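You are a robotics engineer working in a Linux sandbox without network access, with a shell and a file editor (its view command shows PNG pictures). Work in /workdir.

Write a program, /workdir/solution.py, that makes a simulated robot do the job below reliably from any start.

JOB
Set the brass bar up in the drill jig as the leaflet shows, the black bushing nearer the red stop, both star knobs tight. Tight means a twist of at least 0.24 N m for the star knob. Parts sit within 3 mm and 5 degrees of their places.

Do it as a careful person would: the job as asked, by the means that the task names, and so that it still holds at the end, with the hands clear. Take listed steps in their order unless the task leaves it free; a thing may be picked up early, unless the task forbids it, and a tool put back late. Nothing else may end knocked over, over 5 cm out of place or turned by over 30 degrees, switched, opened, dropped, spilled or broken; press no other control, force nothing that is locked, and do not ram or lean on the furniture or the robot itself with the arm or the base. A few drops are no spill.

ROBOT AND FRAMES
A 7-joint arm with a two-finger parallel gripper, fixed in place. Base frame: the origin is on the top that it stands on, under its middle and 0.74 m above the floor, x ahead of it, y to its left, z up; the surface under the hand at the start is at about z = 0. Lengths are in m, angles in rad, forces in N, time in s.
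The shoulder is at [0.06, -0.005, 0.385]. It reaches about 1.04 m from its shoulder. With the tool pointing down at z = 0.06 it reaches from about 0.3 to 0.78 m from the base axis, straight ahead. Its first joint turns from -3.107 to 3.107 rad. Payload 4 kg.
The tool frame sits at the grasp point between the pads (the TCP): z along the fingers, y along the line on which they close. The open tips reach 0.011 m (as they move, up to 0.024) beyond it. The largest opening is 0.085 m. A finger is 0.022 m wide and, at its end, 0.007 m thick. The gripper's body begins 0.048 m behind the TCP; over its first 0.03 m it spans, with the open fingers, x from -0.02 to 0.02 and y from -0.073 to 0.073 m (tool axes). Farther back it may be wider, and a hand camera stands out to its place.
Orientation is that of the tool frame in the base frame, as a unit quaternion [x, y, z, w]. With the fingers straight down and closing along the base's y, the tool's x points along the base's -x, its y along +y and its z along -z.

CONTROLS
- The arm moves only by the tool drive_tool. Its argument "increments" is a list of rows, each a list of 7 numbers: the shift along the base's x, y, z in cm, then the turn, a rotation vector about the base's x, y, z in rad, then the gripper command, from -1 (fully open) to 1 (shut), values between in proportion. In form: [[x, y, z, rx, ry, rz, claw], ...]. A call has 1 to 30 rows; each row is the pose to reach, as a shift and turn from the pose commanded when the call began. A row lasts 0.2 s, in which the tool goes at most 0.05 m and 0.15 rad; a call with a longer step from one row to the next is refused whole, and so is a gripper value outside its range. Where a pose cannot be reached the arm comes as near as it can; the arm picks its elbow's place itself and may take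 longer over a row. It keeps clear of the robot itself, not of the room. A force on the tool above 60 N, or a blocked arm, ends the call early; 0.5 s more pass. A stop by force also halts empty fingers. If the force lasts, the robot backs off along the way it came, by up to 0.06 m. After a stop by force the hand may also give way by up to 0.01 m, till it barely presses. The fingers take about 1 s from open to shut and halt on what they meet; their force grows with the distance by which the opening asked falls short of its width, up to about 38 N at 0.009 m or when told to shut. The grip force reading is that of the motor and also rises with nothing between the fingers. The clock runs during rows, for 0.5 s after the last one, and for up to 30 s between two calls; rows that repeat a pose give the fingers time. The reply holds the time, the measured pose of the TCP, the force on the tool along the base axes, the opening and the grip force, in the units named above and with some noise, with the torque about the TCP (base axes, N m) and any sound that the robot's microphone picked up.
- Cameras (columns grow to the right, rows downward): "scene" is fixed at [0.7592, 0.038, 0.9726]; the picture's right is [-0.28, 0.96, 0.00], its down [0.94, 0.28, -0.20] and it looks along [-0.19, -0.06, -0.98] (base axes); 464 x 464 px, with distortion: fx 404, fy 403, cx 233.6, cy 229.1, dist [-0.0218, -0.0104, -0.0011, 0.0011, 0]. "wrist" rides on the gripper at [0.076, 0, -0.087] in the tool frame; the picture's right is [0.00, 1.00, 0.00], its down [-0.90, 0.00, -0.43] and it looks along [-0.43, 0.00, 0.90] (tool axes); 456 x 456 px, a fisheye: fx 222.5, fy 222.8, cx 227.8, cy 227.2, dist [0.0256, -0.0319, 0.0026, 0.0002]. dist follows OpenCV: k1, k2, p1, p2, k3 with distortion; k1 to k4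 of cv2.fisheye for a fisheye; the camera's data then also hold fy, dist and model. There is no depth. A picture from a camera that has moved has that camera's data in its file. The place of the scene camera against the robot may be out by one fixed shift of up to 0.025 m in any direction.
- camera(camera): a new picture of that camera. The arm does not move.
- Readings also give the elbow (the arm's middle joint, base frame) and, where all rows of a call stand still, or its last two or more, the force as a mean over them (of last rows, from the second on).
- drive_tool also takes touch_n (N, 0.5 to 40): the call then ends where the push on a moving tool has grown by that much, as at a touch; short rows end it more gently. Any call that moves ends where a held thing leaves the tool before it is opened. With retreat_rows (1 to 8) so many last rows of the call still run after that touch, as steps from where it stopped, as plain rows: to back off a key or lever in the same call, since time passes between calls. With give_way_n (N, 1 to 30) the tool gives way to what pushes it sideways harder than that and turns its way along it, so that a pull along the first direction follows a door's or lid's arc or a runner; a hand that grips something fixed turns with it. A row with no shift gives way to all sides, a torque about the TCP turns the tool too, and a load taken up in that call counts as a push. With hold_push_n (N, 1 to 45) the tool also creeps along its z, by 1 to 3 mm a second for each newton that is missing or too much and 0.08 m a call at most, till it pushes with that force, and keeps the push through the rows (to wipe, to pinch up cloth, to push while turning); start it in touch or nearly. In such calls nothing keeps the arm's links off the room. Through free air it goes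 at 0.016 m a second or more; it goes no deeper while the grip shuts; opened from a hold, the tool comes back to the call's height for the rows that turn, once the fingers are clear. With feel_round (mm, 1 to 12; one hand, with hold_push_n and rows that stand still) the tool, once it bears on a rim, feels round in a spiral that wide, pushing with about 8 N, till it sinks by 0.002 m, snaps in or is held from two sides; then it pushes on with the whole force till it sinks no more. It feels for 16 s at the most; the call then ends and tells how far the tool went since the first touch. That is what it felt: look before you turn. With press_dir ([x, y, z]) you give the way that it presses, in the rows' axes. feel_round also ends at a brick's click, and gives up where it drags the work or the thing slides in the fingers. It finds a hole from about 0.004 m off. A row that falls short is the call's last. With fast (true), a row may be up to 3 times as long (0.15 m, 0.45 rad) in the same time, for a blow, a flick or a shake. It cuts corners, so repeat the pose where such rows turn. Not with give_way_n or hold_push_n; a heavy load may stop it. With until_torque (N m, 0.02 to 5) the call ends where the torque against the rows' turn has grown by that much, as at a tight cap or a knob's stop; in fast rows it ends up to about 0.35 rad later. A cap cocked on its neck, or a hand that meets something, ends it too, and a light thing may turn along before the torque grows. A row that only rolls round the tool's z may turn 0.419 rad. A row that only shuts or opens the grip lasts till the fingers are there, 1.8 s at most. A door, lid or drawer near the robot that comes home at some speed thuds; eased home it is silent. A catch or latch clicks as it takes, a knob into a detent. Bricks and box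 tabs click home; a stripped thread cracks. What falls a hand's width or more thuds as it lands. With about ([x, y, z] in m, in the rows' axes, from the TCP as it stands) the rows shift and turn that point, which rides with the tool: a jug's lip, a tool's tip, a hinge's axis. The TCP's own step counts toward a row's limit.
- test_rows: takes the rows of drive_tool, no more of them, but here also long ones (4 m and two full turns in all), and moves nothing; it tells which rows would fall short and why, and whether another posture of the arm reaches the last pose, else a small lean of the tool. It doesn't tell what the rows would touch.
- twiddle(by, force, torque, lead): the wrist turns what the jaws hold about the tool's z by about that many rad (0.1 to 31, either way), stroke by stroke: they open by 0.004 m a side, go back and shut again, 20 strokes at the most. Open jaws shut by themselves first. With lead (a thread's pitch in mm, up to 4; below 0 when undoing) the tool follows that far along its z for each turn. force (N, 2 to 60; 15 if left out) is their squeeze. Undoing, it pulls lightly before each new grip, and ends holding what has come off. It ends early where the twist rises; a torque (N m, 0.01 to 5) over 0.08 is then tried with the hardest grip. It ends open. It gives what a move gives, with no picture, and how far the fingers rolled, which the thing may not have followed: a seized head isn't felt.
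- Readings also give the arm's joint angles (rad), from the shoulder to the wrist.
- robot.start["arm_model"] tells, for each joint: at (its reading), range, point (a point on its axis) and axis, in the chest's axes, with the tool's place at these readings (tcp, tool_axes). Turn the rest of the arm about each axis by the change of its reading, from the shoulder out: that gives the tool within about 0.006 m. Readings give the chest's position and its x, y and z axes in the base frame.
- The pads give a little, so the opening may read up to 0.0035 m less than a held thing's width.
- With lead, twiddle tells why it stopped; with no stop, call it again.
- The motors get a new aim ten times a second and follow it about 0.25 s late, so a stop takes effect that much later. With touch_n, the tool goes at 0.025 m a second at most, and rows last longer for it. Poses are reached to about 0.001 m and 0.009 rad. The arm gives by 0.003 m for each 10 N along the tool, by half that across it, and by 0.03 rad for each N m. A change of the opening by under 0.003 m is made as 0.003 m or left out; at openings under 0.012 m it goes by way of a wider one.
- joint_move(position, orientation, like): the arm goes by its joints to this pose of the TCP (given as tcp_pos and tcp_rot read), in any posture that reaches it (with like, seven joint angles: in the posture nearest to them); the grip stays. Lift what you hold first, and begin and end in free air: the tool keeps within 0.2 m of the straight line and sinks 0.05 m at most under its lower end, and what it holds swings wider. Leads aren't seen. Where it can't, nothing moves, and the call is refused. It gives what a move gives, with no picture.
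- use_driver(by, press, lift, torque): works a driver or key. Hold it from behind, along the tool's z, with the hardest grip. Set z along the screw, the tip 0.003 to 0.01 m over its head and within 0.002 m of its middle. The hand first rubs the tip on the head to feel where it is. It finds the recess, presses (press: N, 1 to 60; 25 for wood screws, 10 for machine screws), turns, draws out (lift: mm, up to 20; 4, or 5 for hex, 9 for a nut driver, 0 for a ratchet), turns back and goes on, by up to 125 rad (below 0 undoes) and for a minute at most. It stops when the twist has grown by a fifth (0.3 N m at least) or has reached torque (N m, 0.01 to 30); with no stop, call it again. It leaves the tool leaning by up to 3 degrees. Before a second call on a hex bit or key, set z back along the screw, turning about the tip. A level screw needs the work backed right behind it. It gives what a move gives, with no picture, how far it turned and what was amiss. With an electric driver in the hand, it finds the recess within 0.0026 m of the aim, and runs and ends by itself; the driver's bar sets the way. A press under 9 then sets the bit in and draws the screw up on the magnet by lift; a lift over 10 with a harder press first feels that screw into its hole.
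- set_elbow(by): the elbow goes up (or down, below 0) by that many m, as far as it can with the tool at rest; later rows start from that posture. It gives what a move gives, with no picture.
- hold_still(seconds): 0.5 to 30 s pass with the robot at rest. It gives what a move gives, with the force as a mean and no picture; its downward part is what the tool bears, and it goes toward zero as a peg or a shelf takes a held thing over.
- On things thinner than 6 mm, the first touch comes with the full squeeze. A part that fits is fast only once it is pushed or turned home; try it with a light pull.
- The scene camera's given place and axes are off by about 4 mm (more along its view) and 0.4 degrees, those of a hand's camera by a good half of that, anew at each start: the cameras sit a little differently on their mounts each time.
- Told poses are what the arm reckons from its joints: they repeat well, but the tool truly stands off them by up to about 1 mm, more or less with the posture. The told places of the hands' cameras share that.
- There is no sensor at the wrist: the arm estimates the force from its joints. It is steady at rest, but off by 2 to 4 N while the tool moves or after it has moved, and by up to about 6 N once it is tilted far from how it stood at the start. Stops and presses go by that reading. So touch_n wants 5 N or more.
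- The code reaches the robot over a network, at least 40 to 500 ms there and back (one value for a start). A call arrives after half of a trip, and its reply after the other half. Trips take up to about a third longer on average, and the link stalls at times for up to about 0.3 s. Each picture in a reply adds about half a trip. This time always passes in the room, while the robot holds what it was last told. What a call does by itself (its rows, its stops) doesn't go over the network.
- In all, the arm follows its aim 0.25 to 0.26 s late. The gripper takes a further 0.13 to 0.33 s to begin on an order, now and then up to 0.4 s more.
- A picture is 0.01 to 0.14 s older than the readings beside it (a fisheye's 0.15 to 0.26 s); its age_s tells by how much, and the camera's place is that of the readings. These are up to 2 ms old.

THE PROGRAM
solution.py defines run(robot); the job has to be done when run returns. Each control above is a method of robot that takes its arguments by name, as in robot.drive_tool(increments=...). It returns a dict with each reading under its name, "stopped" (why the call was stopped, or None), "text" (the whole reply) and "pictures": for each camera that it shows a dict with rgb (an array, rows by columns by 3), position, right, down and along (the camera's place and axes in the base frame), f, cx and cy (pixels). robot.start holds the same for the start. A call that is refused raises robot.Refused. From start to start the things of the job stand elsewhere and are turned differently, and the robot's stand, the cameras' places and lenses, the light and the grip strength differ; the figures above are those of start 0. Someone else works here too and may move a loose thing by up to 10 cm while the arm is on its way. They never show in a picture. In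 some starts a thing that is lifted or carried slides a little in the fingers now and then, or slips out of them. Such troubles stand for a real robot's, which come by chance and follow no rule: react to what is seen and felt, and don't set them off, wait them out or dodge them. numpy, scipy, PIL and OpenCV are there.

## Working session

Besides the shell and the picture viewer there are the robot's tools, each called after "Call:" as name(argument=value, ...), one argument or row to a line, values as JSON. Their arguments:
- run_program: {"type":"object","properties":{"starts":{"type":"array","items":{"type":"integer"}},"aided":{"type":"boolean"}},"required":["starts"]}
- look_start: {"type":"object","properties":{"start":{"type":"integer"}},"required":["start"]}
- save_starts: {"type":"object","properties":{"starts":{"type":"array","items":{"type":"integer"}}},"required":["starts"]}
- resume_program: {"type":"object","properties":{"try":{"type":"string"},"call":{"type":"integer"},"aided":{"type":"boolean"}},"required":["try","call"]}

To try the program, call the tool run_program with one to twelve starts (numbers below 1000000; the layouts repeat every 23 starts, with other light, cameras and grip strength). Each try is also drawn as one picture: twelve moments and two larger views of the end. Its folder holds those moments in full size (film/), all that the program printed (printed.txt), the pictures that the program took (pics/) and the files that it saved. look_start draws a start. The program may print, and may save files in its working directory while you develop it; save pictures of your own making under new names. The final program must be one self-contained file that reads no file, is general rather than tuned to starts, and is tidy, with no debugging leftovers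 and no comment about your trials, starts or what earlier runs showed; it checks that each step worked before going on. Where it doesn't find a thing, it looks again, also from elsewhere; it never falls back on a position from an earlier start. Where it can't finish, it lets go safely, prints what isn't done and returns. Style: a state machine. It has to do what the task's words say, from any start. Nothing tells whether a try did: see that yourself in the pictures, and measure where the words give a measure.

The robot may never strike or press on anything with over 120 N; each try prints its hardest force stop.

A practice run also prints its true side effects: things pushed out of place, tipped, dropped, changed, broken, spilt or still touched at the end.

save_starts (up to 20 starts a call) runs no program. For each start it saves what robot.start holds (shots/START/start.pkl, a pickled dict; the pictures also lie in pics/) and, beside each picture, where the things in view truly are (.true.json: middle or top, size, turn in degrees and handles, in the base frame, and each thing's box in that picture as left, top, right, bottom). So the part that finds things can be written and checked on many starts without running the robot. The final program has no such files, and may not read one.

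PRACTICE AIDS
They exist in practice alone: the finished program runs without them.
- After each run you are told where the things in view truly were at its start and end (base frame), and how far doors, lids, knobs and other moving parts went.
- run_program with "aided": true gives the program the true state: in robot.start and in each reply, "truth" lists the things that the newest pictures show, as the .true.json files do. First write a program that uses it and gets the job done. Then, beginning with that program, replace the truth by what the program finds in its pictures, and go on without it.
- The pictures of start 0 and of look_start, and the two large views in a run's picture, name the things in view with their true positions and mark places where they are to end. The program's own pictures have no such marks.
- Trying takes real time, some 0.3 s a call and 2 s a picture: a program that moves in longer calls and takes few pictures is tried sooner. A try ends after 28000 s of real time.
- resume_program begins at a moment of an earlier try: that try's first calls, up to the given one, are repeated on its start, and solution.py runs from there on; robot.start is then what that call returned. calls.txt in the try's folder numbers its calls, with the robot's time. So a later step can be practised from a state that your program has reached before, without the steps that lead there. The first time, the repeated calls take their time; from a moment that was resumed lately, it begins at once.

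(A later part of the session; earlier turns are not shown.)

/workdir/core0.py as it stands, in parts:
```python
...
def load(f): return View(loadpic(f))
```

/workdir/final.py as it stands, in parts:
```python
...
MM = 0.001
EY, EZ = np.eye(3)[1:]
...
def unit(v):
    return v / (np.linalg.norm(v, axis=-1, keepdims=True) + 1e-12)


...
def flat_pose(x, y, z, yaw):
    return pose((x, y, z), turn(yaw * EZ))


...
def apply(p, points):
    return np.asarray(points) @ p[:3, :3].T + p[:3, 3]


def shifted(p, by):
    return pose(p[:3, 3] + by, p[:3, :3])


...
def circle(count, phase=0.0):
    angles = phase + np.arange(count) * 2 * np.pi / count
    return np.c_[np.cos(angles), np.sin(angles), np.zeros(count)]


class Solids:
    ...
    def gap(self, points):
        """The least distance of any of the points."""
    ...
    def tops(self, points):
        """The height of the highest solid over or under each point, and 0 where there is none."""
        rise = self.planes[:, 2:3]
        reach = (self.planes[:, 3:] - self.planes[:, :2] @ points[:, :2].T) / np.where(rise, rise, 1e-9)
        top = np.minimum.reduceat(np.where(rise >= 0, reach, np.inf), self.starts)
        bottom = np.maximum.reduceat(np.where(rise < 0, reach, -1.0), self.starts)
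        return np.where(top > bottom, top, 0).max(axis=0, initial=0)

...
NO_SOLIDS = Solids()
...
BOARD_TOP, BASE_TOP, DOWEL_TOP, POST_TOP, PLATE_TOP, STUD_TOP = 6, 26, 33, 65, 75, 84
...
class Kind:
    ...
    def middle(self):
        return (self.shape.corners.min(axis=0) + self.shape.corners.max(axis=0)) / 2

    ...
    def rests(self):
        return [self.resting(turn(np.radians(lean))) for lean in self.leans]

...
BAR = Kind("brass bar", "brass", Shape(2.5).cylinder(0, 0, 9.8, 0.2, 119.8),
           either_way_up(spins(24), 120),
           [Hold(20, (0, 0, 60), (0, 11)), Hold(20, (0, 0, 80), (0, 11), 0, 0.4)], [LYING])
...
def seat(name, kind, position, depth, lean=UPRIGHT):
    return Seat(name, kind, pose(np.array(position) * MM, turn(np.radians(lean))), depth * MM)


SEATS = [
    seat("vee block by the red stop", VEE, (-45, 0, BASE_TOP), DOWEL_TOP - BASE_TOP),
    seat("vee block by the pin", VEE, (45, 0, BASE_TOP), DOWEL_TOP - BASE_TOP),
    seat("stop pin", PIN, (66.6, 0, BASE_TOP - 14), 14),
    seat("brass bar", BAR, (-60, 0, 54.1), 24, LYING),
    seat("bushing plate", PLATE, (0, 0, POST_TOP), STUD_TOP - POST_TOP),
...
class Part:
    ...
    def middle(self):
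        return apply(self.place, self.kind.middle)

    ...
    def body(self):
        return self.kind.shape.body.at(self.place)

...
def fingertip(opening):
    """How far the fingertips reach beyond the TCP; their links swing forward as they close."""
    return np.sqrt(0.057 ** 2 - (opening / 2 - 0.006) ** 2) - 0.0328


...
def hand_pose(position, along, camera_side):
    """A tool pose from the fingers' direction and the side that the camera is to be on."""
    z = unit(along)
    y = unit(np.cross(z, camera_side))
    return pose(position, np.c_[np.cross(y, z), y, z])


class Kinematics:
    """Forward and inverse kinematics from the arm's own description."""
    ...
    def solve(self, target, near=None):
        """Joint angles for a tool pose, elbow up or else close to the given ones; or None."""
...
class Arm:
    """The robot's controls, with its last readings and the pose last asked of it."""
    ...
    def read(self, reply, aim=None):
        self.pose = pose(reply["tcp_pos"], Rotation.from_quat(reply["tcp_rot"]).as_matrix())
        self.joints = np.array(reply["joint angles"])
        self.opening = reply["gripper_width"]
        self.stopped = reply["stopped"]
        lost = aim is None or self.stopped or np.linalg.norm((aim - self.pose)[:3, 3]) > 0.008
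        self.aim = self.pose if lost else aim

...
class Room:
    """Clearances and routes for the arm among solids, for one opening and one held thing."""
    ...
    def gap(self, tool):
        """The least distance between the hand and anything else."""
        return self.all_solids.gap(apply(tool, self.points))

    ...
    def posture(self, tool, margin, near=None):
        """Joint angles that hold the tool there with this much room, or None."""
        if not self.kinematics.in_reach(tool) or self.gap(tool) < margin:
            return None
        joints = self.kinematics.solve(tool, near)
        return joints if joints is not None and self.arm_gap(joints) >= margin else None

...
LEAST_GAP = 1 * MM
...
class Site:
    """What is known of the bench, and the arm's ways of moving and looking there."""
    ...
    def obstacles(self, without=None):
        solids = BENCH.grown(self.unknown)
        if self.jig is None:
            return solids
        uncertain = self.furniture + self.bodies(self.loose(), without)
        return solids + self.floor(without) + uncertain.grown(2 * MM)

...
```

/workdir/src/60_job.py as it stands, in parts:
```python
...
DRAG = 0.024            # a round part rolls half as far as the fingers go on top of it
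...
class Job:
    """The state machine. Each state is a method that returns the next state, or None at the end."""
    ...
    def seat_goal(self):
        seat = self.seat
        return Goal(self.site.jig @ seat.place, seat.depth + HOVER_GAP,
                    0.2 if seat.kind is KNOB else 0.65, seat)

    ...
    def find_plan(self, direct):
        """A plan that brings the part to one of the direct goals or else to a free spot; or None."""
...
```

```bash
cd /workdir; sed -n 240,365p src/60_job.py; cat dev_room.py; cat dev_run.py; cat mk.sh; cat g1.py; cat dv.py
```

```text
    def inspect(self):
        site, part = self.site, self.part
        site.open_hand()
        views = site.look_round(part.middle, 0.15 + part.kind.radius / 2, part)
        if not views:
            self.forget(part, part.middle)
            raise Trouble(f"found no place from which to see the {part.kind.name}")
        found = self.recognise(part, views)
        if not found:
            log("gone")
            self.forget(part, part.middle)
            site.add_parts_near(views, part.middle, 0.13)
            return self.choose
        found = replace(found, place=found.kind.squared_up(found.place),
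                        inspected=True, certain=part.certain)
        self.part = site.parts[site.parts.index(part)] = found
        self.update_neighbours(views)
        if found.kind is not self.seat.kind or self.lost:
            return self.choose
        if np.linalg.norm(found.middle - part.middle) > 0.015:
            raise Trouble(f"the {part.kind.name} is not where it seemed to be")
        if found.kind is not KNOB and self.is_home(found.place):
            return self.check_seat
        return self.plan_grasp

    def recognise(self, part, views):
        """What close views show where the part was last seen, or None."""
        finder, kind = self.site.finder(views, part), part.kind
        if kind is not PIN:
            kinds = [kind] if part.certain else [other for other in lookalikes(kind) if other is not PIN]
            found = finder.identify(kinds, part.middle, part)
        elif part.place[2, 2] ** 2 > 0.98:      # it mirrors what is round it, and may be in a socket
            found = finder.refine(PIN, PIN.levelled(part.place), views, FLAT)
        else:
            found = finder.settle(finder.refine(PIN, part.place, views), views)
        log("inspect", found.kind.name, fmt(inverse(self.site.board) @ found.place), round(found.share, 2), round(found.merit, 2), off(found))
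        if found.merit > Finder.LEAST_MERIT or part.certain and found.share > LEAST_SHARE:
            return found
        return None

    def update_neighbours(self, views):
        site = self.site
        for other in site.loose():
            if other is not self.part and np.linalg.norm(other.middle - self.part.middle) < 0.13:
                finder = site.finder(views, other)
                found = finder.settle(finder.refine(other.kind, other.place, views), views)
                if found.merit > max(Finder.LEAST_MERIT, 0.7 * other.merit) and other.kind is not PIN:
                    other.place = found.place
        site.add_parts_near(views, self.part.middle, 0.09)

    def is_home(self, place, raised=0.0):
        """Whether a part with this place sits in the present seat, or at most so much above."""
        kind, home = self.seat.kind, self.site.jig @ self.seat.place
        height = np.clip(place[2, 3] - home[2, 3], 0, raised)
        distance, angle = kind.offset(place, shifted(home, height * EZ))
        if kind is KNOB:
            angle = angle_between(place[:3, 2], EZ)
        log("home?", round(distance * 1000, 1), round(np.degrees(angle), 1), round(height * 1000, 1))
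        return distance < 0.0025 and angle < 0.075

    # ------------------------------------------------------------ planning

    def seat_goal(self):
        seat = self.seat
        return Goal(self.site.jig @ seat.place, seat.depth + HOVER_GAP,
                    0.2 if seat.kind is KNOB else 0.65, seat)

    def staging_goals(self):
        """Lists of places to set the part down for a new grip: upright first, then other ways."""
        kind = self.part.kind
        spots = list(self.site.free_spots(self.part))
        spots = (spots[self.setbacks % 3:] or spots)[:2]
        rests = list(kind.rests)
        if kind in (BLACK_BUSHING, GOLD_BUSHING):       # too low on its head to be laid down flat
            rests.insert(-1, kind.resting(turn(np.radians(TOPPLING))))
        for rest in rests:
            headings = spins(1 if kind.is_round and abs(rest[2, 2]) > 0.99 else 8)
            places = [pose(spot) @ heading @ rest for spot in spots for heading in headings]
            yield [Goal(place) for place in places
                   if kind is BAR or place[:3, 2] @ unit(place[:3, 3] * (1, 1, 0)) < 0.2]

    def find_plan(self, direct):
        """A plan that brings the part to one of the direct goals or else to a free spot; or None."""
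        part, grips = self.part, GRIPS[self.part.kind]
        planner = self.site.planner(part)
        roll = 2.5 * np.sin(2 * self.setbacks) if self.setbacks else wrist_roll(self.arm.pose)
        plan = planner.plan(part, direct, grips, roll, 4)
        for goals in self.staging_goals():
            plan = plan or planner.plan(part, goals, grips, roll, 8)
        if plan: log("plan", round(plan.cost, 2), "direct" if plan.goal.seat else fmt(inverse(self.site.board) @ plan.goal.place), "open", round(plan.taking.opening, 3), "tilts", np.degrees([tool_tilt(plan.taking.tool), tool_tilt(plan.leaving.tool)]), "grip", fmt(inverse(plan.grip.tool)))
        return plan

    def plan_grasp(self):
        self.plan, self.misses = self.find_plan([self.seat_goal()]), 0
        if self.plan:
            return self.pick
        print(f"There is no room to take the {self.part.kind.name}.")
        self.setbacks += 2
        return self.make_room if self.setbacks <= MOST_SETBACKS else self.give_up

    def make_room(self):
        """Sets a close neighbour aside. Failing that, drags the part, or takes stock anew."""
        site, part = self.site, self.part
        if not all(other.is_real for other in site.parts):
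            site.parts = [other for other in site.parts if other.is_real]
            return self.plan_grasp
        skin = apply(part.place, part.kind.skin)
        for other in sorted(site.loose(), key=lambda other: other.body.gap(skin)):
            if other is not part and other.kind is not PIN and other.body.gap(skin) < FINGER_ROOM:
                self.part = other
                self.plan = self.find_plan([])
                if self.plan:
                    return self.pick
        self.part, self.drags = part, self.drags + 1
        return self.drag if self.drags % 3 else self.survey

    def plan_leaving(self):
        """Finds a new way to leave the part, as it now sits in the hand."""
        site, plan = self.site, self.plan
        planner = site.planner()
        plan.grip = Grip(inverse(site.held), plan.grip.width)
        direct = [self.seat_goal()] if plan.goal.seat and self.misses < 2 else []
        for goals in (direct, *self.staging_goals()):
            found = [(planner.leaving(self.part.kind, plan.grip, goal, wrist_roll(self.arm.pose)), goal)
                     for goal in goals]


FINGER_ROOM=0.15; FAILED=set(); _fp=Job.find_plan
def find_plan(self,direct):
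    if direct and self.part.kind in (PLATE,BLACK_BUSHING) and self.part.kind not in FAILED:
        FAILED.add(self.part.kind); log('INJECT no plan'); return None
    return _fp(self,direct)
Job.find_plan=find_plan
_rd=Job.run_down
def run_down(self):
    if self.thread.turned>15 and 'k' not in FAILED:
        FAILED.add('k'); self.arm.set_opening(0.028); raise Trouble('injected trouble on the thread')
    return _rd(self)
Job.run_down=run_down


import pickle, time, traceback, resource
np.set_printoptions(precision=1, suppress=True, linewidth=200, legacy='1.25')
def fmt(p): return '%s %s'%(np.round(p[:3,3]*1000,1),np.round(np.degrees(turn_vector(p[:3,:3])),1))
REC=dict(views=[],calls=[],lines=[]); CLOCK=[0]; TRUTH=[[]]; STATE=['']
def log(*a):
    if a[0]=='--': STATE[0]=a[1]; return
    REC['lines'].append('%d|%.0f %s: '%(len(REC['calls']),CLOCK[0],STATE[0])+' '.join(str(x) for x in a))
    with open('log.txt','a') as f: f.write(REC['lines'][-1]+'\n')
def dump(x):
    with open('views.pkl','ab') as f: pickle.dump(x,f)
def off(p):
    T=[t for t in TRUTH[0] if t['name']==p.kind.name and 'centre' in t]
    if not T: return '?'
    t=min(T,key=lambda t:np.linalg.norm(t['centre']-p.middle)); return 'T%s/%s'%(np.round((p.middle-t['centre'])*1000,1),t['tilt'])
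class Proxy:
    def __init__(s,r): s.r=r; s.start=r.start; s.Refused=r.Refused; s.all={}; s.note(r.start)
    def note(s,r):
        CLOCK[0]=r.get('time',CLOCK[0])
        if r.get('truth'):
            s.last=r['truth']; names={t['name'] for t in r['truth']}
            keep=[t for t in TRUTH[0] if 'centre' in t and (t['name'] not in names or (t['name'] in('vee block','star knob') and sum(u['name']==t['name'] for u in r['truth'])<2 and all(np.linalg.norm(np.subtract(u['centre'],t['centre']))>0.02 for u in r['truth'] if u['name']==t['name'])))]
            TRUTH[0]=r['truth']+keep
    def __getattr__(s,n):
        def f(**k):
            r=getattr(s.r,n)(**k); s.note(r); REC['calls'].append((n,k,{a:b for a,b in r.items() if a not in('pictures','truth')})); return r
        return f
_read=Arm.read
def read(self,reply,aim=None):
    _read(self,reply,aim); self.reply=reply; self.force=np.array(reply.get("mean force", reply["wrist_force"]))
Arm.read=read
_look=Site.look
def look(self):
    v=_look(self); v.state=STATE[0]; v.call=len(REC['calls']); v.tool=self.arm.pose; v.opening=self.arm.opening; v.truth=getattr(self.robot,'last',None)
    v.jig=self.jig; v.board=self.board; v.held=self.held if self.load else None; v.load=self.load and self.load.kind.name; v.mat=self.mat; v.furniture=self.furniture.solids
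    v.parts=[(p.kind.name,p.place,p.seat and SEATS.index(p.seat)) if p.seat else (p.kind.name,p.place,None) for p in self.parts]
    e=dict(v.__dict__); e['image']=np.clip(v.image+0.5,0,255).astype(np.uint8); e['hand']=v.hand.solids; dump(e); return v
Site.look=look
_rv=RepeatedView.__init__
def rv(self,view,earlier,gone,come):
    dump(dict(more=1,earlier_call=earlier.call,stale_solids=(gone+come).solids)); _rv(self,view,earlier,gone,come)
RepeatedView.__init__=rv
def run(robot):
    t=time.process_time()
    try: job=Job(Proxy(robot)); job.run(); log('END', [s.name for s in job.empty_seats()], 'cpu', round(time.process_time()-t), 'MB', resource.getrusage(0).ru_maxrss//1024)
    except Exception: log(traceback.format_exc())
    REC['start']={k:v for k,v in robot.start.items() if k!='pictures'}
    pickle.dump(REC,open('data.pkl','wb')); print(REC['lines'][-1][-300:])
cd /workdir && cat src/[0-9]*.py ${1:-dev_run.py} > solution.py && python -c "import solution" && wc -l solution.py
from dv import *
class R:
    Refused=Exception
def rebuild(run,call):
    d=loadrun('runs/'+run); V=[v for v in d['views'] if v.call<=call]; v=V[-1]
    site=Site.__new__(Site); site.arm=Arm.__new__(Arm); site.arm.kinematics=Kinematics(d['start'])
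    site.arm.read([c[2] for c in d['calls'][:call] if 'tcp_pos' in c[2]][-1]); site.jig,site.board,site.furniture,site.unknown=v.jig,v.board,Solids(v.furniture),0
    site.parts=[Part(KINDS[n],p,seat=None if s is None else SEATS[s],certain=True) for n,p,s in v.parts]; site.load=site.held=None; site.barred=[]
    if v.load:
        site.held=v.held; site.load=min([p for p in site.parts if p.kind.name==v.load and not p.seat],key=lambda p:0)
    job=Job.__new__(Job); job.site,job.arm,job.setbacks,job.misses=site,site.arm,1,0
    return d,site,job
def log(*a): print(*a)
import builtins; builtins.log=log
if __name__=='__main__':
    d,site,job=rebuild('029_start205',293)
    for p in site.parts: print(p.kind.name,fmt(inverse(site.board)@p.place),p.seat and p.seat.name)
    job.part=[p for p in site.loose() if p.kind is GOLD_BUSHING][0]; job.seat=SEATS[6]
    job.part.place=GOLD_BUSHING.squared_up(job.part.place)
    plan=job.find_plan([job.seat_goal()]); t=plan.taking; site.arm.opening=t.opening; room=site.room()
    print('hover',fmt(t.hover),t.joints,'gap',room.arm_gap(t.joints),room.gap(t.hover),'from',site.arm.joints, room.arm_gap(site.arm.joints))
    print(room.posture(t.hover,0,t.joints), room.route(site.arm.joints,t.joints))
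    for w in room.ways_out(t.joints):
        if w: print(w[0],round(room.arm_gap(w[0]),4),room.is_free(t.joints,w[0],0.7*room.arm_gap(t.joints)-0.001), room.is_free(site.arm.joints,w[0],0.02))
    print(d['calls'][293][:2],d['calls'][294][:2])
import time,glob,pickle,sys,os,json
for f in sorted(glob.glob('/workdir/src/[0-9]*.py')): exec(compile(open(f).read(),f,'exec'))
np.set_printoptions(precision=2,suppress=True,linewidth=170)
def mkview(e,corr=np.eye(4)): return View(e['pic'],corr,hand_solids(e.get('opening',0.085)).at(e['tool']))
def draw(v,items,zoom=True,size=400,half=None,label='',gamma=0.65):
    pts=[v.project(v.outline(s,p,o)[0]) for s,p,o in items]; allp=np.vstack(pts) if pts else np.zeros((0,2))
    if zoom and len(allp):
        lo,hi=allp.min(0),allp.max(0); m=(lo+hi)/2; h=half or (hi-lo).max()/2+8
    else: m=np.array([228,228.]); h=228
    k=size/2/h; M=np.array([[k,0,size/2-k*m[0]],[0,k,size/2-k*m[1]]])
    im=cv2.warpAffine(np.clip(v.image[:,:,::-1],0,255).astype(np.float32),M,(size,size),flags=cv2.INTER_CUBIC); im=(255*(np.clip(im,0,255)/255.)**gamma).astype(np.uint8)
    cols=[(0,255,0),(255,0,255),(0,255,255),(255,255,0),(0,0,255)]
    for i,p in enumerate(pts):
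        for u in p@M[:,:2].T+M[:,2]:
            x,y=int(round(u[0])),int(round(u[1]))
            if 0<=x<size-1 and 0<=y<size-1: im[y:y+2,x:x+2]=cols[i%5]
    cv2.putText(im,label,(3,14),0,0.45,(0,255,255),1); return im
def sheet(ims,cols,out):
    ims=list(ims)
    while len(ims)%cols: ims.append(ims[0]*0)
    cv2.imwrite(out,np.vstack([np.hstack(ims[i:i+cols]) for i in range(0,len(ims),cols)]))
def fmt(p): return '%s %s'%(np.round(p[:3,3]*1000,1),np.round(np.degrees(turn_vector(p[:3,:3])),1))
KINDS={s.kind.name:s.kind for s in SEATS}
def loadrun(path):
    d=pickle.load(open(path+'/data.pkl','rb')) if os.path.exists(path+'/data.pkl') else dict(views=[],lines=open(path+'/log.txt').read().splitlines()); V=[]
    if os.path.exists(path+'/views.pkl'):
        f=open(path+'/views.pkl','rb')
        while f.peek(1):
            e=pickle.load(f)
            if 'more' in e: d['views'][-1].update(e)
            else: d['views'].append(e)
    for e in d['views']:
        v=View.__new__(View); v.__dict__.update(e); v.image=v.image.astype(np.float32); v.hand=Solids(v.hand); V.append(v)
    d['views']=V; return d
```

```bash
cd /workdir; cat src/40_arm.py; cat src/25_kinds.py; cat src/20_things.py
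```

```text
# ---------------------------------------------------------------- the arm and the hand

FULL_OPENING = 0.085
CAMERA_MOUNT = pose((0.076, 0, -0.0866), np.array([[0, -0.9031, -0.4294],
                                                   [1, 0, 0],
                                                   [0, -0.4294, 0.9031]]))


def fingertip(opening):
    """How far the fingertips reach beyond the TCP; their links swing forward as they close."""
    return np.sqrt(0.057 ** 2 - (opening / 2 - 0.006) ** 2) - 0.0328


def slab_points(outline, half_x, spacing):
    """Points along a (y, z) outline in mm, repeated across the width in x."""
    outline = np.array(outline, float)
    rim = np.vstack([np.linspace(a, b, int(np.linalg.norm(b - a) / spacing) + 2)[:-1]
                     for a, b in zip(outline, np.roll(outline, -1, axis=0))])
    across = np.linspace(-half_x, half_x, int(2 * half_x / spacing) + 2)
    return np.vstack([np.c_[np.full(len(rim), x), rim] for x in across])


def box_points(x0, x1, half_y, z0, z1):
    outline = [(-half_y, z0), (half_y, z0), (half_y, z1), (-half_y, z1)]
    return slab_points(outline, (x1 - x0) / 2, 16) + ((x0 + x1) / 2, 0, 0)


HAND_BODY = MM * np.vstack(
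    [slab_points([(-20, -48), (20, -48), (43, -80), (43, -103), (-43, -103), (-43, -80)], 21, 15),
     box_points(-58, -33, 19, -126, -85),           # connector
     box_points(65, 90, 17, -122, -85),             # camera
     box_points(90, 103, 17, -118, -94),
     box_points(35, 85, 47, -178, -136)]            # vision module
    + [circle(12) * 39 + (0, 0, z) for z in range(-103, -260, -22)])


def finger_outlines(opening):
    """(y, z) outlines in mm and half widths of one finger's pad, backing and links."""
    y, tip = opening / 2 / MM, fingertip(opening) / MM
    knuckle = np.interp(opening, (0, 0.05, FULL_OPENING), (-68, -80, -94))
    return [([(y, tip), (y + 7, tip), (y + 7, tip - 38), (y, tip - 38)], 11),
            ([(y + 7, tip - 6), (y + 13, tip - 10), (y + 14, tip - 38), (y + 7, tip - 38)], 8),
            ([(y + 2, tip - 38), (y + 15, tip - 37), (y + 34, tip - 45),
              (66 + y / 4, knuckle), (13, -85)], 18)]


def hand_points(opening):
    finger = np.vstack([slab_points(outline, half, 9) for outline, half in finger_outlines(opening)])
    return np.vstack([finger * MM, finger * (MM, -MM, MM), HAND_BODY])


def hand_solids(opening):
    """The fingers and the palm, slightly enlarged, as they stand in the wrist camera's way."""
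    y, tip = opening / 2 / MM, fingertip(opening) / MM
    shape = Shape().box(-23, 23, -45, 45, -100, -46, edges=False)
    for side in (-1, 1):
        shape.box(-12, 12, *sorted((side * (y - 0.3), side * (y + 15))), tip - 40, tip + 1, False)
        shape.box(-21, 21, *sorted((side * (y - 0.3), side * (y + 38))), -100, tip - 36, False)
    return shape.body


def hand_pose(position, along, camera_side):
    """A tool pose from the fingers' direction and the side that the camera is to be on."""
    z = unit(along)
    y = unit(np.cross(z, camera_side))
    return pose(position, np.c_[np.cross(y, z), y, z])


class Kinematics:
    """Forward and inverse kinematics from the arm's own description."""

    LOW = np.array([-2.85, -2.0, -2.85, 0.25, -2.85, -1.9, -2.87])
    HIGH = np.array([2.85, 2.0, 2.85, 2.46, 2.85, 1.9, 2.87])
    POSTURE_WEIGHT = np.array([0.05, 0.05, 1.0, 0.05, 0.5, 0.05, 0.02])

    def __init__(self, start):
        model = start["arm_model"]
        chest = pose(start["chest position"], np.array(start["chest axes"]).T)
        self.zero = np.array(model["at"])
        self.points = apply(chest, model["point"])
        self.axes = unit(np.array(model["axis"]) @ chest[:3, :3].T)
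        self.tool = chest @ pose(model["tcp"], turn(turn_vector(np.array(model["tool_axes"]).T)))
        self.wrist = apply(inverse(self.tool), self.points[5])

    def forward(self, joints):
        """The tool's pose, and a point and the axis of each joint."""
        link, points, axes = np.eye(4), np.zeros((7, 3)), np.zeros((7, 3))
        for i, angle in enumerate(joints - self.zero):
            points[i], axes[i] = apply(link, self.points[i]), link[:3, :3] @ self.axes[i]
            rotation = turn(self.axes[i] * angle)
            link = link @ pose(self.points[i] - rotation @ self.points[i], rotation)
        return link @ self.tool, points, axes

    def in_reach(self, target):
        wrist = target[..., :3, :3] @ self.wrist + target[..., :3, 3]
        stretch = np.linalg.norm(wrist - self.points[1], axis=-1)
        return (stretch > 0.255) & (stretch < 0.728)

    def solve(self, target, near=None):
        """Joint angles for a tool pose, elbow up or else close to the given ones; or None."""
        if not self.in_reach(target):
            return None
        if near is None:
            wrist = apply(target, self.wrist) - self.points[1]
            near = np.array([np.arctan2(wrist[1], wrist[0]), 0.7, 0, 1.6, 0, 0.8, 0])
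            camera_side = self.forward(near)[0][:3, :3].T @ target[:3, 0]
            near[6] = -np.arctan2(camera_side[1], camera_side[0])
        joints = np.array(near)
        for _ in range(40):
            tool, points, axes = self.forward(joints)
            error = difference(target, tool) * (1, 1, 1, 0.3, 0.3, 0.3)
            jacobian = np.vstack([np.cross(axes, tool[:3, 3] - points).T, 0.3 * axes.T])
            beyond = np.clip(joints, self.LOW + 0.05, self.HIGH - 0.05) - joints
            weight = 1e-5 * (self.POSTURE_WEIGHT + 50.0 * (beyond != 0))
            pull = 1e-5 * (self.POSTURE_WEIGHT * (near - joints) + 50.0 * beyond)
            step = np.linalg.solve(jacobian.T @ jacobian + np.diag(weight + 1e-5),
                                   jacobian.T @ error + pull)
            joints = joints + step * min(1.0, 0.4 / (np.abs(step).max() + 1e-9))
            if np.abs(step).max() < 0.01 and np.linalg.norm(error) < 0.001:
                inside = (joints > self.LOW).all() and (joints < self.HIGH).all()
                return joints if inside else None
        return None

    def link_points(self, joints):
        """The tool's pose, and points along the upper arm, the forearm and the wrist."""
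        tool, points, _ = self.forward(joints)
        wrist = apply(tool, (0, 0, -0.25))
        return tool, np.vstack([np.linspace(points[2], points[3], 4),
                                np.linspace(points[3], points[5], 8), wrist])


class Trouble(Exception):
    """A step did not go as planned; the state machine decides what follows."""


class Arm:
    """The robot's controls, with its last readings and the pose last asked of it."""

    def __init__(self, robot):
        self.robot = robot
        self.kinematics = Kinematics(robot.start)
        self.claw = -1.0
        self.read(robot.start)

    def read(self, reply, aim=None):
        self.pose = pose(reply["tcp_pos"], Rotation.from_quat(reply["tcp_rot"]).as_matrix())
        self.joints = np.array(reply["joint angles"])
        self.opening = reply["gripper_width"]
        self.stopped = reply["stopped"]
        lost = aim is None or self.stopped or np.linalg.norm((aim - self.pose)[:3, 3]) > 0.008
        self.aim = self.pose if lost else aim

    def drive(self, steps, **options):
        rows = [[*(100 * step[:3]), *step[3:], self.claw] for step in steps]
        reply = self.robot.drive_tool(increments=np.array(rows).tolist(), **options)
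        self.read(reply, nudged(self.aim, steps[-1]))

    def move(self, target, stride=0.02, **options):
        """A straight move. The stride is the length of a row."""
        step = difference(target, self.aim)
        count = max(np.linalg.norm(step[:3]) / stride, np.linalg.norm(step[3:]) / 0.1)
        count = min(int(count) + 1, 29)
        self.drive([step * min(1, (i + 1) / count) for i in range(count + 1)], **options)

    def sweep(self, path, angle, stride, **options):
        """Follows poses round an axis, given as a function of the angle. Tells how far it got."""
        angles = [*np.linspace(0, angle, int(angle / stride) + 2)[1:], angle]
        self.drive([difference(path(by), self.aim) for by in angles], **options)
        return np.linalg.norm(difference(self.aim, path(0))[3:])

    def rest(self):
        self.read(self.robot.hold_still(seconds=0.5), self.aim)

    def set_opening(self, opening):
        self.claw = float(np.clip(1 - 2 * opening / FULL_OPENING, -1, 1))
        self.drive(np.zeros((3, 6)))

    def swing(self, joints, target=None):
        """A move by the joints, in two halves if the robot will not make it in one."""
        target = self.kinematics.forward(joints)[0] if target is None else target
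        try:
            self.read(self.robot.joint_move(
                position=target[:3, 3].tolist(), like=joints.tolist(),
                orientation=Rotation.from_matrix(target[:3, :3]).as_quat().tolist()), target)
        except self.robot.Refused:
            if np.abs(joints - self.joints).max() < 0.3:
                raise
            self.swing((joints + self.joints) / 2)
            if not self.stopped:
                self.swing(joints, target)


class Room:
    """Clearances and routes for the arm among solids, for one opening and one held thing."""

    LINK_RADIUS = 0.06

    def __init__(self, kinematics, solids, opening, load=None):
        self.kinematics = kinematics
        self.solids, self.all_solids = solids, solids + STAND
        self.points = hand_points(opening)
        if load is not None:
            self.points = np.vstack([self.points, load])

    def gap(self, tool):
        """The least distance between the hand and anything else."""
        return self.all_solids.gap(apply(tool, self.points))

    def arm_gap(self, joints):
        tool, links = self.kinematics.link_points(joints)
        return min(self.gap(tool), self.solids.gap(links) - self.LINK_RADIUS)

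    def posture(self, tool, margin, near=None):
        """Joint angles that hold the tool there with this much room, or None."""
        if not self.kinematics.in_reach(tool) or self.gap(tool) < margin:
            return None
        joints = self.kinematics.solve(tool, near)
        return joints if joints is not None and self.arm_gap(joints) >= margin else None

    def free_turn(self, path, joints):
        """How far the hand can follow a path of poses, given as a function of an angle."""
        angle = 0.0
        while angle < 2.65 and (joints := self.posture(path(angle + 0.1), 0, joints)) is not None:
            angle += 0.1
        return angle

    def is_free(self, a, b, margin):
        share, length = 0.0, np.abs(b - a) @ (0.9, 0.9, 0.6, 0.65, 0.35, 0.35, 0.12) + 1e-6
        while share < 1:
            gap = self.arm_gap(a + share * (b - a))
            if gap < margin:
                return False
            share += max(gap, 0.006) / length
        return True

    def ways_out(self, joints):
        """Postures to pass on leaving or reaching the given one: raised, or drawn back."""
        tool = self.kinematics.forward(joints)[0]
        outward = unit(tool[:3, 3] * (1, 1, 0)) * np.sign(0.5 - np.linalg.norm(tool[:2, 3]))
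        yield []
        for rise in (0.03, 0.07, 0.13, 0.22):
            for way in (EZ, -tool[:3, 2], EZ + 0.6 * outward):
                raised = self.kinematics.solve(shifted(tool, rise * way), joints)
                if raised is not None:
                    yield [raised]

    def route(self, start, goal):
        """A list of postures that leads from start to goal through free air, or None."""
        ends = [min(0.02, 0.7 * self.arm_gap(joints) - 0.001) for joints in (start, goal)]
        if self.is_free(start, goal, 0.02) or (
                np.abs(goal - start).max() < 0.5 and self.is_free(start, goal, min(ends))):
            return [goal]
        exits, entries = ([way for way in self.ways_out(joints)
                           if not way or self.is_free(joints, way[0], margin)]
                          for joints, margin in zip((start, goal), ends))
        pairs = sorted((i + j, i, j) for i in range(len(exits)) for j in range(len(entries)))
        for detour in (False, True):
            for _, i, j in pairs:
                a, b = (exits[i] or [start])[0], (entries[j] or [goal])[0]
                stops = [a, b]
                if detour:
                    halfway = (a + b) / 2
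                    stops.insert(1, np.array([halfway[0], 0.4, 0, 1.6, 0, 1.0, halfway[6]]))
                if all(self.is_free(p, q, 0.02) for p, q in zip(stops, stops[1:])):
                    return exits[i] + stops[1:-1] + entries[j] + [goal]
        return None


def spins(count):
    return np.array([flat_pose(0, 0, 0, 2 * np.pi * i / count) for i in range(count)])


@dataclass
class Hold:
    """Two opposite faces or lines of a part that the pads can pinch. Sizes are in mm."""
    width: float
    middle: tuple           # of the touched patch, half way between the pads
    half_size: tuple        # of that patch: across and along the part's z
    yaw: float = 0.0        # 0 closes along the part's y
    cost: float = 0.0
    deepest: float = 9      # how far the fingertips may reach past the middle


@dataclass(eq=False)
class Kind:
    """A sort of part. Its z axis points up when it is in its seat, or runs along the bar."""
    name: str
    colour: str
    shape: Shape
    symmetries: np.ndarray  # the turns that leave it looking the same
    holds: list
    leans: list             # the rotation vectors in degrees at which it can rest on a top
    rolls: bool = True      # whether it rests at any turn about its z axis

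    @cached_property
    def middle(self):
        return (self.shape.corners.min(axis=0) + self.shape.corners.max(axis=0)) / 2

    @cached_property
    def radius(self):
        return np.linalg.norm(self.shape.corners - self.middle, axis=1).max()

    @cached_property
    def skin(self):
        """Some points that cover its outside."""
        return np.vstack([self.shape.corners, self.shape.points[::5]])

    @property
    def is_round(self):
        return len(self.symmetries) >= 24

    def resting(self, rotation):
        """Its pose with this rotation, lying on z = 0 with its middle over the origin."""
        x, y, _ = rotation @ self.middle
        return pose((-x, -y, -(self.shape.corners @ rotation[2]).min()), rotation)

    @cached_property
    def rests(self):
        return [self.resting(turn(np.radians(lean))) for lean in self.leans]

    @cached_property
    def guesses(self):
        """For each rest, its poses at all the headings that look different."""
        count = 12 * int(self.radius / 0.011 + 1)
        guesses = []
        for rest in self.rests:
            turned = spins(count) @ rest
            period = next((i for i in range(1, count) if self.offset(turned[i], rest)[1] < 0.01), count)
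            guesses.append(turned[:period])
        return guesses

    @cached_property
    def attitudes(self):
        """Poses with its middle at the origin: those at rest, and between them ones at any slant."""
        step = np.clip(0.009 / self.radius, 0.2, 0.5)
        kept = np.vstack(self.guesses)[:, :3, :3]
        for rotation in Rotation.random(2000, 0).as_matrix():
            traces = np.einsum("aij,bij->ab", kept, rotation @ self.symmetries[:, :3, :3])
            if traces.max() < 1 + 2 * np.cos(step):
                kept = np.vstack([kept, [rotation]])
        return np.array([pose(-rotation @ self.middle, rotation) for rotation in kept])

    def levelled(self, place):
        """The place, turned about the part's middle into the nearest of its rests."""
        turns = np.vstack([self.symmetries, spins(360)]) if self.rolls else self.symmetries
        ups = np.vstack([(rest @ turns)[:, 2, :3] for rest in self.rests]) @ place[:3, :3].T
        up = ups[ups[:, 2].argmax()]
        rotation = turn(unit(np.cross(up, EZ)) * angle_between(up, EZ)) @ place[:3, :3]
        return pose(apply(place, self.middle) - rotation @ self.middle, rotation)

    def nearest_twin(self, place, wanted):
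        """Of the poses that look the same as the place, the one turned least from the wanted."""
        twins = place @ self.symmetries
        twin = twins[np.einsum("nij,ij->n", twins[:, :3, :3], wanted[:3, :3]).argmax()]
        if self.is_round:
            twin = twin @ flat_pose(0, 0, 0, difference(wanted, twin)[3:] @ twin[:3, 2])
        return twin

    def squared_up(self, place):
        """The same place, with a round part spun so that its y axis is level."""
        if not self.is_round or abs(place[2, 2]) > 0.999:
            return place
        return place @ flat_pose(0, 0, 0, np.arctan2(place[2, 1], place[2, 0]))

    def offset(self, place, wanted):
        """How far its middle is from where it is wanted, and by what angle it is turned."""
        twin = self.nearest_twin(place, wanted)
        return (np.linalg.norm(apply(twin, self.middle) - apply(wanted, self.middle)),
                np.linalg.norm(difference(twin, wanted)[3:]))


def either_way_up(turns, height):
    return np.vstack([turns, turns @ pose((0, 0, height * MM), turn(np.pi * EY))])


UPRIGHT, LYING, TOPPLING, UPSIDE_DOWN = (0, 0, 0), (0, 90, 0), (0, 110, 0), (0, 180, 0)
VEE = Kind("vee block", "grey", vee_shape(), spins(2),
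           [Hold(44, (0, 0, 19), (10, 9)), Hold(24, (0, 0, 11), (20, 8), np.pi / 2, 0.3)],
           [UPRIGHT, LYING, (90, 0, 0), UPSIDE_DOWN], rolls=False)
PIN = Kind("stop pin", "grey", Shape(1.5).cylinder(0, 0, 4.9, 0.5, 55.5), either_way_up(spins(24), 56),
           [Hold(10, (0, 0, 46), (0, 8))], [UPRIGHT, LYING])
BAR = Kind("brass bar", "brass", Shape(2.5).cylinder(0, 0, 9.8, 0.2, 119.8),
           either_way_up(spins(24), 120),
           [Hold(20, (0, 0, 60), (0, 11)), Hold(20, (0, 0, 80), (0, 11), 0, 0.4)], [LYING])
PLATE = Kind("bushing plate", "blue", plate_shape(), either_way_up(spins(2), 10),
             [Hold(58, (0, 0, 5), (11, 5), np.pi / 2)], [UPRIGHT], rolls=False)
BLACK_BUSHING, GOLD_BUSHING = (
    Kind(f"{name} drill bushing", colour, bushing_shape(bore), spins(24),
         [Hold(20, (0, 0, 16), (0, 6))], [UPRIGHT, LYING, (0, 72, 0), UPSIDE_DOWN])
    for name, colour, bore in (("black", "grey", 3.05), ("gold", "brass", 3.45)))
KNOB = Kind("star knob", "grey", knob_shape(), spins(6),
            [Hold(32, (0, 0, 20), (0, 4.4), yaw, deepest=4.5) for yaw in (0, np.pi / 2)],
            [UPRIGHT, LYING, (90, 0, 0), (0, 63, 0), (63, 0, 0), UPSIDE_DOWN])


@dataclass(eq=False)
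class Seat:
    """Where a part belongs in the jig's frame, and how far it goes down to get there."""
    name: str
    kind: Kind
    place: np.ndarray
    depth: float


def seat(name, kind, position, depth, lean=UPRIGHT):
    return Seat(name, kind, pose(np.array(position) * MM, turn(np.radians(lean))), depth * MM)


SEATS = [
    seat("vee block by the red stop", VEE, (-45, 0, BASE_TOP), DOWEL_TOP - BASE_TOP),
    seat("vee block by the pin", VEE, (45, 0, BASE_TOP), DOWEL_TOP - BASE_TOP),
    seat("stop pin", PIN, (66.6, 0, BASE_TOP - 14), 14),
    seat("brass bar", BAR, (-60, 0, 54.1), 24, LYING),
    seat("bushing plate", PLATE, (0, 0, POST_TOP), STUD_TOP - POST_TOP),
    seat("black bushing", BLACK_BUSHING, (-15, 0, POST_TOP), 10),
    seat("gold bushing", GOLD_BUSHING, (15, 0, POST_TOP), 10),
    seat("first star knob", KNOB, (0, 38, PLATE_TOP), STUD_TOP - PLATE_TOP),
    seat("second star knob", KNOB, (0, -38, PLATE_TOP), STUD_TOP - PLATE_TOP),
]


@dataclass(eq=False)
class Part:
    kind: Kind
    place: np.ndarray       # in the base frame, as last seen
    share: float = 0.0      # of its edges that were found there
    merit: float = 0.0      # that share, weighed by how well its colour suits
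    seat: Seat = None
    inspected: bool = False     # seen from close by
    certain: bool = False       # known to be there by more than its colour and edges

    @property
    def middle(self):
        return apply(self.place, self.kind.middle)

    @property
    def body(self):
        return self.kind.shape.body.at(self.place)

    @property
    def is_real(self):
        return bool(self.seat) or self.certain or self.inspected or self.merit > 0.25

    def is_among(self, parts, within):
        return any(np.linalg.norm(self.middle - part.middle) < within for part in parts)


# ---------------------------------------------------------------- the things on the bench
# The jig's frame lies on the bench top under the middle of the jig base; the red stop is at -x.

BOARD_TOP, BASE_TOP, DOWEL_TOP, POST_TOP, PLATE_TOP, STUD_TOP = 6, 26, 33, 65, 75, 84
BOARD = (-170, 430, -82, 168)
RACK = (378, 412, -41, 104, BOARD_TOP, 16)
PIN_SOCKET = pose(np.array((395, 83, BOARD_TOP)) * MM)      # in the rack, where the pin is kept


def jig_shape(spacing):
    shape = Shape(spacing).box(-88, 88, -54.9, 54.9, BOARD_TOP + 1, BASE_TOP - 0.3)
    shape.box(-80, -62.1, -13.7, 13.7, BASE_TOP, 59).ring(66.6, 0, BASE_TOP - 0.3, 5.2)
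    for side in (-1, 1):
        shape.cylinder(0, 38 * side, 7.8, BASE_TOP, POST_TOP - 0.5)
        shape.cylinder(0, 38 * side, 3.8, POST_TOP, STUD_TOP - 1.8)
        for x in (-45, 45):
            shape.cylinder(x, 14 * side, 2.4, BASE_TOP, DOWEL_TOP)
    return shape


def board_shape(spacing):
    x0, x1, y0, y1 = BOARD
    shape = Shape(spacing).box(*BOARD, 0, BOARD_TOP, edges=False).box(*RACK)
    shape.outline([(x, y, BOARD_TOP) for x, y in ((x0, y0), (x1, y0), (x1, y1), (x0, y1))])
    for x in (-35, 35):
        shape.box(x - 5, x + 5, 105, 145, BOARD_TOP, 21, edges=False)
    return shape


def leaflet_shape():
    """The leaflet leans on a rest. The space behind it is kept out of as well."""
    shape = Shape(12).prism([(-210, -99.9, 0), (-210, 97, 0), (-210, 50, 259)], (420, 0, 0), False)
    shape.box(-350, 500, 110, 600, 0, 260, edges=False)
    return shape.outline([(-210, -97, 5), (210, -97, 5), (210, 50, 259), (-210, 50, 259)])


def tub_shape():
    shape = Shape(10).box(-133.5, 133.5, -148.5, 148.5, 0, 99, edges=False)
    for side in (-1, 1):
        shape.line((133.5 * side, -125, 99), (133.5 * side, 125, 99))
        shape.line((-110, 148.5 * side, 99), (110, 148.5 * side, 99))
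    return shape


def vee_shape():
    shape = Shape()
    for side in (-1, 1):
        half = [(0, 0), (21.9 * side, 0), (21.9 * side, 29.8), (16 * side, 29.8), (0, 13.8)]
        shape.prism([(-11.9, y, z) for y, z in half], (23.8, 0, 0), edges=False)
    profile = [(-21.9, 0), (21.9, 0), (21.9, 29.8), (16, 29.8), (0, 13.8), (-16, 29.8), (-21.9, 29.8)]
    for x in (-11.85, 11.85):
        shape.outline([(x, y, z) for y, z in profile])
    for y, z in profile:
        shape.line((-11.9, y, z), (11.9, y, z))
    return shape


def plate_shape():
    shape = Shape(3).box(-28.85, 28.85, -51.9, 51.9, 0.2, 9.8)
    for z in (0.2, 9.8):
        for side in (-1, 1):
            shape.ring(15 * side, 0, z, 7.15).ring(0, 38 * side, z, 4.35)
    return shape


def bushing_shape(bore):
    return Shape(1.5).cylinder(0, 0, 6.7, 1, 10).cylinder(0, 0, 9.95, 10, 21.8).ring(0, 0, 21.8, bore)


def knob_shape():
    """The head shows six lobes and a chamfer, but bears on things like a cylinder."""
    shape = Shape().cylinder(0, 0, 9.6, 0, 14).cylinder(0, 0, 15.2, 14, 24.3, edges=False)
    rim = circle(48) * (16 - 0.95 * np.cos(np.arange(48) * np.pi / 4))[:, None]
    shape.outline(rim + (0, 0, 14)).outline(rim + (0, 0, 24.3))
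    for x, y, _ in 12 * circle(6, np.pi / 6):
        shape.flank(x, y, 5, 14, 24.3)
    shape.hulls += [(16 * circle(12) + (0, 0, z)) * MM for z in (14, 26)]
    return shape


JIG, COARSE_JIG = jig_shape(2.5), jig_shape(8)
KIT_BOARD = board_shape(10)
LABEL = Shape().box(70, 190, -77, -63, 0, BOARD_TOP + 10, False).body
LEAFLET, TUB = leaflet_shape(), tub_shape()
BENCH = Solids([np.array([[0.0, 0.0, 1.0, 0.0]])])
STAND = (Shape().box(-95, 122, -131, 218, 66, 102, False).cylinder(0, 0, 100, 0, 66, False)
         .cylinder(60, 0, 50, 100, 330, False).cylinder(-50, 180, 45, 100, 900, False).body)
```

```bash
cd /workdir; sed -n 365,400p src/60_job.py; cat g4.py; ls runs | tail -14; ls runs/036_start247; cat runs/036_start247/printed.txt; tail -40 runs/036_start247/calls.txt | cut -c1-220
```

```text
                     for goal in goals]
            found = [(leaving, goal) for leaving, goal in found if leaving]
            if found:
                plan.leaving, plan.goal = min(found, key=lambda entry: entry[0].cost)
                return self.carry
        raise Trouble(f"found no way to put the {self.part.kind.name} down")

    # ------------------------------------------------------------ taking and carrying

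    def drag(self):
        """Presses the shut fingers on a part that is hemmed in, and draws it into the open."""
        arm, site, part = self.arm, self.site, self.part
        arm.set_opening(0)
        room, things = Room(arm.kinematics, site.obstacles(part), 0), site.things(part)
        skin = apply(part.place, part.kind.skin)
        height = part.body.tops(part.middle + 0.005 * circle(4)).max()
        top = np.array((*part.middle[:2], height + fingertip(0)))
        ways = sorted(DRAG * circle(24), key=lambda way: -things.gap(skin + way))
        for way, side in product(ways[:5], (1, -1)):
            tool = hand_pose(top - 2 * MM * unit(way), -EZ, side * way)
            if (min(room.gap(tool), room.gap(shifted(tool, way))) > LEAST_GAP
                    and site.travel(shifted(tool, 0.025 * EZ), site.room(), 0)):
                arm.move(shifted(tool, -0.003 * EZ), stride=0.0015, touch_n=TOUCH)
                log("drag", way * 1000, difference(arm.pose, tool) * 1000, arm.force, str(arm.stopped)[:30])
                if arm.stopped:
                    arm.move(shifted(arm.aim, -1.5 * MM * EZ))
                arm.move(shifted(arm.aim, way), stride=0.003, touch_n=20)
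                log("dragged", difference(arm.pose, tool) * 1000, arm.force, str(arm.stopped)[:30])
                arm.move(shifted(arm.aim, 0.04 * EZ), stride=0.004)
                part.place = shifted(part.place, way / 2)
                return self.inspect
        return self.survey

    def pick(self):
        arm, site, part, taking = self.arm, self.site, self.part, self.plan.taking
        arm.set_opening(taking.opening)
from dv import *
from PIL import Image
class A: pass
def picview(run,n,corr=np.eye(4),opening=0.085):
    f='runs/%s/pics/%03d_wrist'%(run,n); p=json.load(open(f+'.json')); p['rgb']=np.array(Image.open(f+'.png').convert('RGB'))
    a=A(); axes=Rotation.from_matrix(np.c_[p['right'],p['down'],p['along']]).as_matrix(); a.pose=pose(p['position'],axes)@inverse(CAMERA_MOUNT); a.joints=None; a.opening=opening
    v=View(p,corr,a); v.n=n; return v
def numbers(run): return sorted(int(os.path.basename(f)[:3]) for f in glob.glob('runs/%s/pics/???_wrist.png'%run))
if __name__=='__main__':
    run='034_start218'; N=numbers(run); print(N[:62])
    true=flat_pose(0.405,-0.009,0,np.radians(45)); ims=[]
    for r in range(6):
        V=[picview(run,n) for n in N[1+9*r:10+9*r]]
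        jig,share=find_jig(V[0]); print(r,'found',jig is not None and fmt(jig),round(share,2))
        if jig is None: continue
        views=V[4:]
        start,sh=search(JIG, jig @ spins(360)[[0, 1, -1]], grid(0.012, 0.001), views)[0]
        c,j=calibrate(JIG,start,views); print('   start',fmt(start),round(sh,2),'cal',fmt(c),fmt(j),round(fit(JIG,j,views)[1],2),[round(fit(JIG,j,[v])[1],2) for v in views])
        if r in (0,5): ims+=[draw(v,[(JIG,j,NO_SOLIDS)],size=300,label=str(v.n)) for v in views]
    sheet(ims,5,'o.png')
034_start217
034_start218
036_start218
036_start231
036_start233
036_start234
036_start236
036_start238
036_start241
036_start243
036_start247
036_start249
036_start250
036_start251
calls.txt
film
film.png
pics
printed.txt
solution.py
The vee block by the red stop is in place.
carry: a move was stopped: the held thing left the tool; the commanded pose is now the measured one
The vee block by the pin is in place.
The stop pin is in place.
carry: a move was stopped: the held thing left the tool; the commanded pose is now the measured one
inspect: the brass bar is not where it seemed to be
There is no room to take the brass bar.
There is no room to take the brass bar.
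There is no room to take the brass bar.
There is no room to take the brass bar.
There is no room to take the brass bar.
There is no room to take the brass bar.
There is no room to take the brass bar.
There is no room to take the brass bar.
There is no room to take the brass bar.
There is no room to take the brass bar.
Not done: the brass bar is not in place.
Not done: the bushing plate is not in place.
Not done: the black bushing is not in place.
Not done: the gold bushing is not in place.
Not done: the first star knob is not in place.
Not done: the second star knob is not in place.
540 1330.3 s hold_still
541 1330.6 s camera
542 1333.0 s joint_move
543 1334.3 s hold_still
544 1334.7 s camera
545 1341.6 s joint_move
546 1342.9 s hold_still
547 1343.3 s camera
548 1359.3 s joint_move
549 1361.6 s joint_move
550 1363.0 s hold_still
551 1363.3 s camera
552 1366.4 s joint_move
553 1367.7 s hold_still
554 1368.0 s camera
555 1371.3 s joint_move
556 1372.6 s hold_still
557 1373.0 s camera
558 1375.7 s joint_move
559 1377.0 s hold_still
560 1377.3 s camera
561 1379.6 s joint_move
562 1380.9 s hold_still
563 1381.2 s camera
564 1384.1 s joint_move
565 1385.4 s hold_still
566 1385.7 s camera
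567 1407.9 s joint_move
568 1409.3 s hold_still
569 1409.6 s camera
570 1411.7 s joint_move
571 1413.0 s hold_still
572 1413.4 s camera
573 1415.7 s joint_move
574 1417.0 s hold_still
575 1417.4 s camera
576 1424.3 s joint_move
577 1425.6 s hold_still
578 1425.9 s camera
579 1443.6 s drive_tool
```

```bash
cd /workdir; export OMP_NUM_THREADS=1 OPENBLAS_NUM_THREADS=1; cat > w1.py <<'E'
from g1 import *
def hand_site(jig, bar_place, upto=3, run='029_start205'):
    d=pickle.load(open('runs/'+run+'/data.pkl','rb'))
    site=Site.__new__(Site); site.arm=Arm.__new__(Arm); site.arm.kinematics=Kinematics(d['start'])
    site.arm.read(d['start']); site.jig=site.board=jig; site.furniture=NO_SOLIDS; site.unknown=0
    site.parts=[Part(s.kind,jig@s.place,seat=s,certain=True) for s in SEATS[:upto]]; site.load=site.held=None; site.barred=[]
    job=Job.__new__(Job); job.site,job.arm,job.setbacks,job.misses=site,site.arm,1,0
    job.seat=SEATS[upto]; job.part=Part(job.seat.kind,bar_place,certain=True); site.parts.append(job.part)
    return site,job
def lying(jig,x,y,yaw=0,z=BOARD_TOP): return jig@flat_pose(x*MM,y*MM,z*MM,np.radians(yaw))@BAR.rests[0]
if __name__=='__main__':
    jig=flat_pose(0.405,-0.009,0,np.radians(45))
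    site,job=hand_site(jig,lying(jig,0.7,65.8)); part=job.part
    print(part.middle, job.find_plan([job.seat_goal()]))
    room, things = Room(site.arm.kinematics, site.obstacles(part), 0), site.things(part)
    skin = apply(part.place, part.kind.skin)
    height = part.body.tops(part.middle + 0.005 * circle(4)).max()
    top = np.array((*part.middle[:2], height + fingertip(0)))
    ways = sorted(DRAG * circle(24), key=lambda way: -things.gap(skin + way))
    for way, side in product(ways[:5], (1, -1)):
        tool = hand_pose(top - 2 * MM * unit(way), -EZ, side * way)
        print((jig[:3,:3].T@way*1000).round(),side,round(things.gap(skin+way)*1000,1),round(room.gap(tool)*1000,1),round(room.gap(shifted(tool,way))*1000,1),site.arm.kinematics.solve(shifted(tool,0.025*EZ)))
    for y in (66,70,74,78,82,86): 
        site,job=hand_site(jig,lying(jig,0.7,y)); print(y, job.find_plan([job.seat_goal()]) is not None)
E
python w1.py
```

```text
[0.36 0.04 0.02] None
[ 0. 24.  0.] 1 25.1 -1.0 16.3 [ 0.12  0.74 -0.    2.34  0.    0.06  2.23]
[ 0. 24.  0.] -1 25.1 -1.0 16.3 [ 0.12  0.74 -0.    2.34  0.    0.06 -0.91]
[-6. 23.  0.] 1 24.3 -1.0 13.7 [ 0.12  0.74 -0.    2.34  0.    0.07  2.5 ]
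[-6. 23.  0.] -1 24.3 -1.0 13.7 [ 0.12  0.74 -0.    2.34  0.    0.07 -0.65]
[ 6. 23.  0.] 1 24.3 -1.0 13.7 [ 0.12  0.74 -0.    2.34  0.    0.06  1.97]
[ 6. 23.  0.] -1 24.3 -1.0 13.7 [ 0.12  0.74 -0.    2.34  0.    0.06 -1.17]
[-12.  21.   0.] 1 21.9 -2.8 14.1 [ 0.12  0.74 -0.    2.34  0.    0.07  2.76]
[-12.  21.   0.] -1 21.9 -2.8 14.1 [ 0.12  0.74 -0.    2.34  0.    0.07 -0.39]
[12. 21.  0.] 1 21.9 -2.8 12.8 [ 0.12  0.74 -0.    2.34  0.    0.06  1.71]
[12. 21.  0.] -1 21.9 -2.8 12.8 [ 0.12  0.74 -0.    2.34  0.    0.06 -1.43]
66 False
70 False
74 False
plan 2.02 direct open 0.026 tilts [17.96 10.  ] grip [59.1  0.  11.6] [  0. -80.   0.]
78 True
plan 1.63 direct open 0.026 tilts [17.96 10.  ] grip [59.1  0.  11.6] [  0. -80.   0.]
82 True
plan 1.63 direct open 0.026 tilts [17.96 10.  ] grip [59.1  0.  11.6] [  0. -80.   0.]
86 True
```

```bash
cd /workdir; export OMP_NUM_THREADS=1 OPENBLAS_NUM_THREADS=1; cat > w2.py <<'E'
from w1 import *
import builtins; builtins.log=lambda *a:None
import dv; dv.log=lambda *a:None
def drag_option(site,part,offs):
    room, things = Room(site.arm.kinematics, site.obstacles(part), 0), site.things(part)
    skin = apply(part.place, part.kind.skin)
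    ways = sorted(DRAG * circle(24), key=lambda way: -things.gap(skin + way))
    for by in offs:
        spot=part.middle+by*part.place[:3,2]
        height = part.body.tops(spot + 0.005 * circle(4)).max()
        top = np.array((*spot[:2], height + fingertip(0)))
        for way, side in product(ways[:5], (1, -1)):
            tool = hand_pose(top - 2 * MM * unit(way), -EZ, side * way)
            if min(room.gap(tool), room.gap(shifted(tool, way))) > LEAST_GAP and room.posture(shifted(tool,0.025*EZ),0) is not None: return by
    return None
if __name__=='__main__':
    rng=np.random.default_rng(int(sys.argv[1])); t0=time.time(); jigs=[]
    for f in sorted(glob.glob('shots/*/pics/*scene.true.json'))[:23]:
        for t in (lambda x: x if isinstance(x,list) else x.get('things',x))(json.load(open(f))):
            if 'jig' in t['name']: print(f,t); break
        break
E
python w2.py 0; ls shots | head -30 | tr '\n' ' '; ls runs | grep -E '^0(29|3[0-2])' | tr '\n' ' '
```

```text
shots/0/pics/000_scene.true.json {'name': 'jig base', 'centre': [0.441, -0.044, 0.045], 'size': [0.176, 0.11, 0.078], 'yaw': 45.0, 'tilt': 0, 'foot_top_z': [0.006, 0.084], 'box': [200, 131, 273, 212]}
0 1 10 11 12 13 14 15 16 17 18 19 2 20 21 218 22 226 227 23 24 25 3 4 46 47 5 6 7 8 029_start157 029_start160 029_start175 029_start194 029_start195 029_start196 029_start197 029_start200 029_start204 029_start205 030_start197 031_start175 032_start157 032_start160 032_start195 032_start197 
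```

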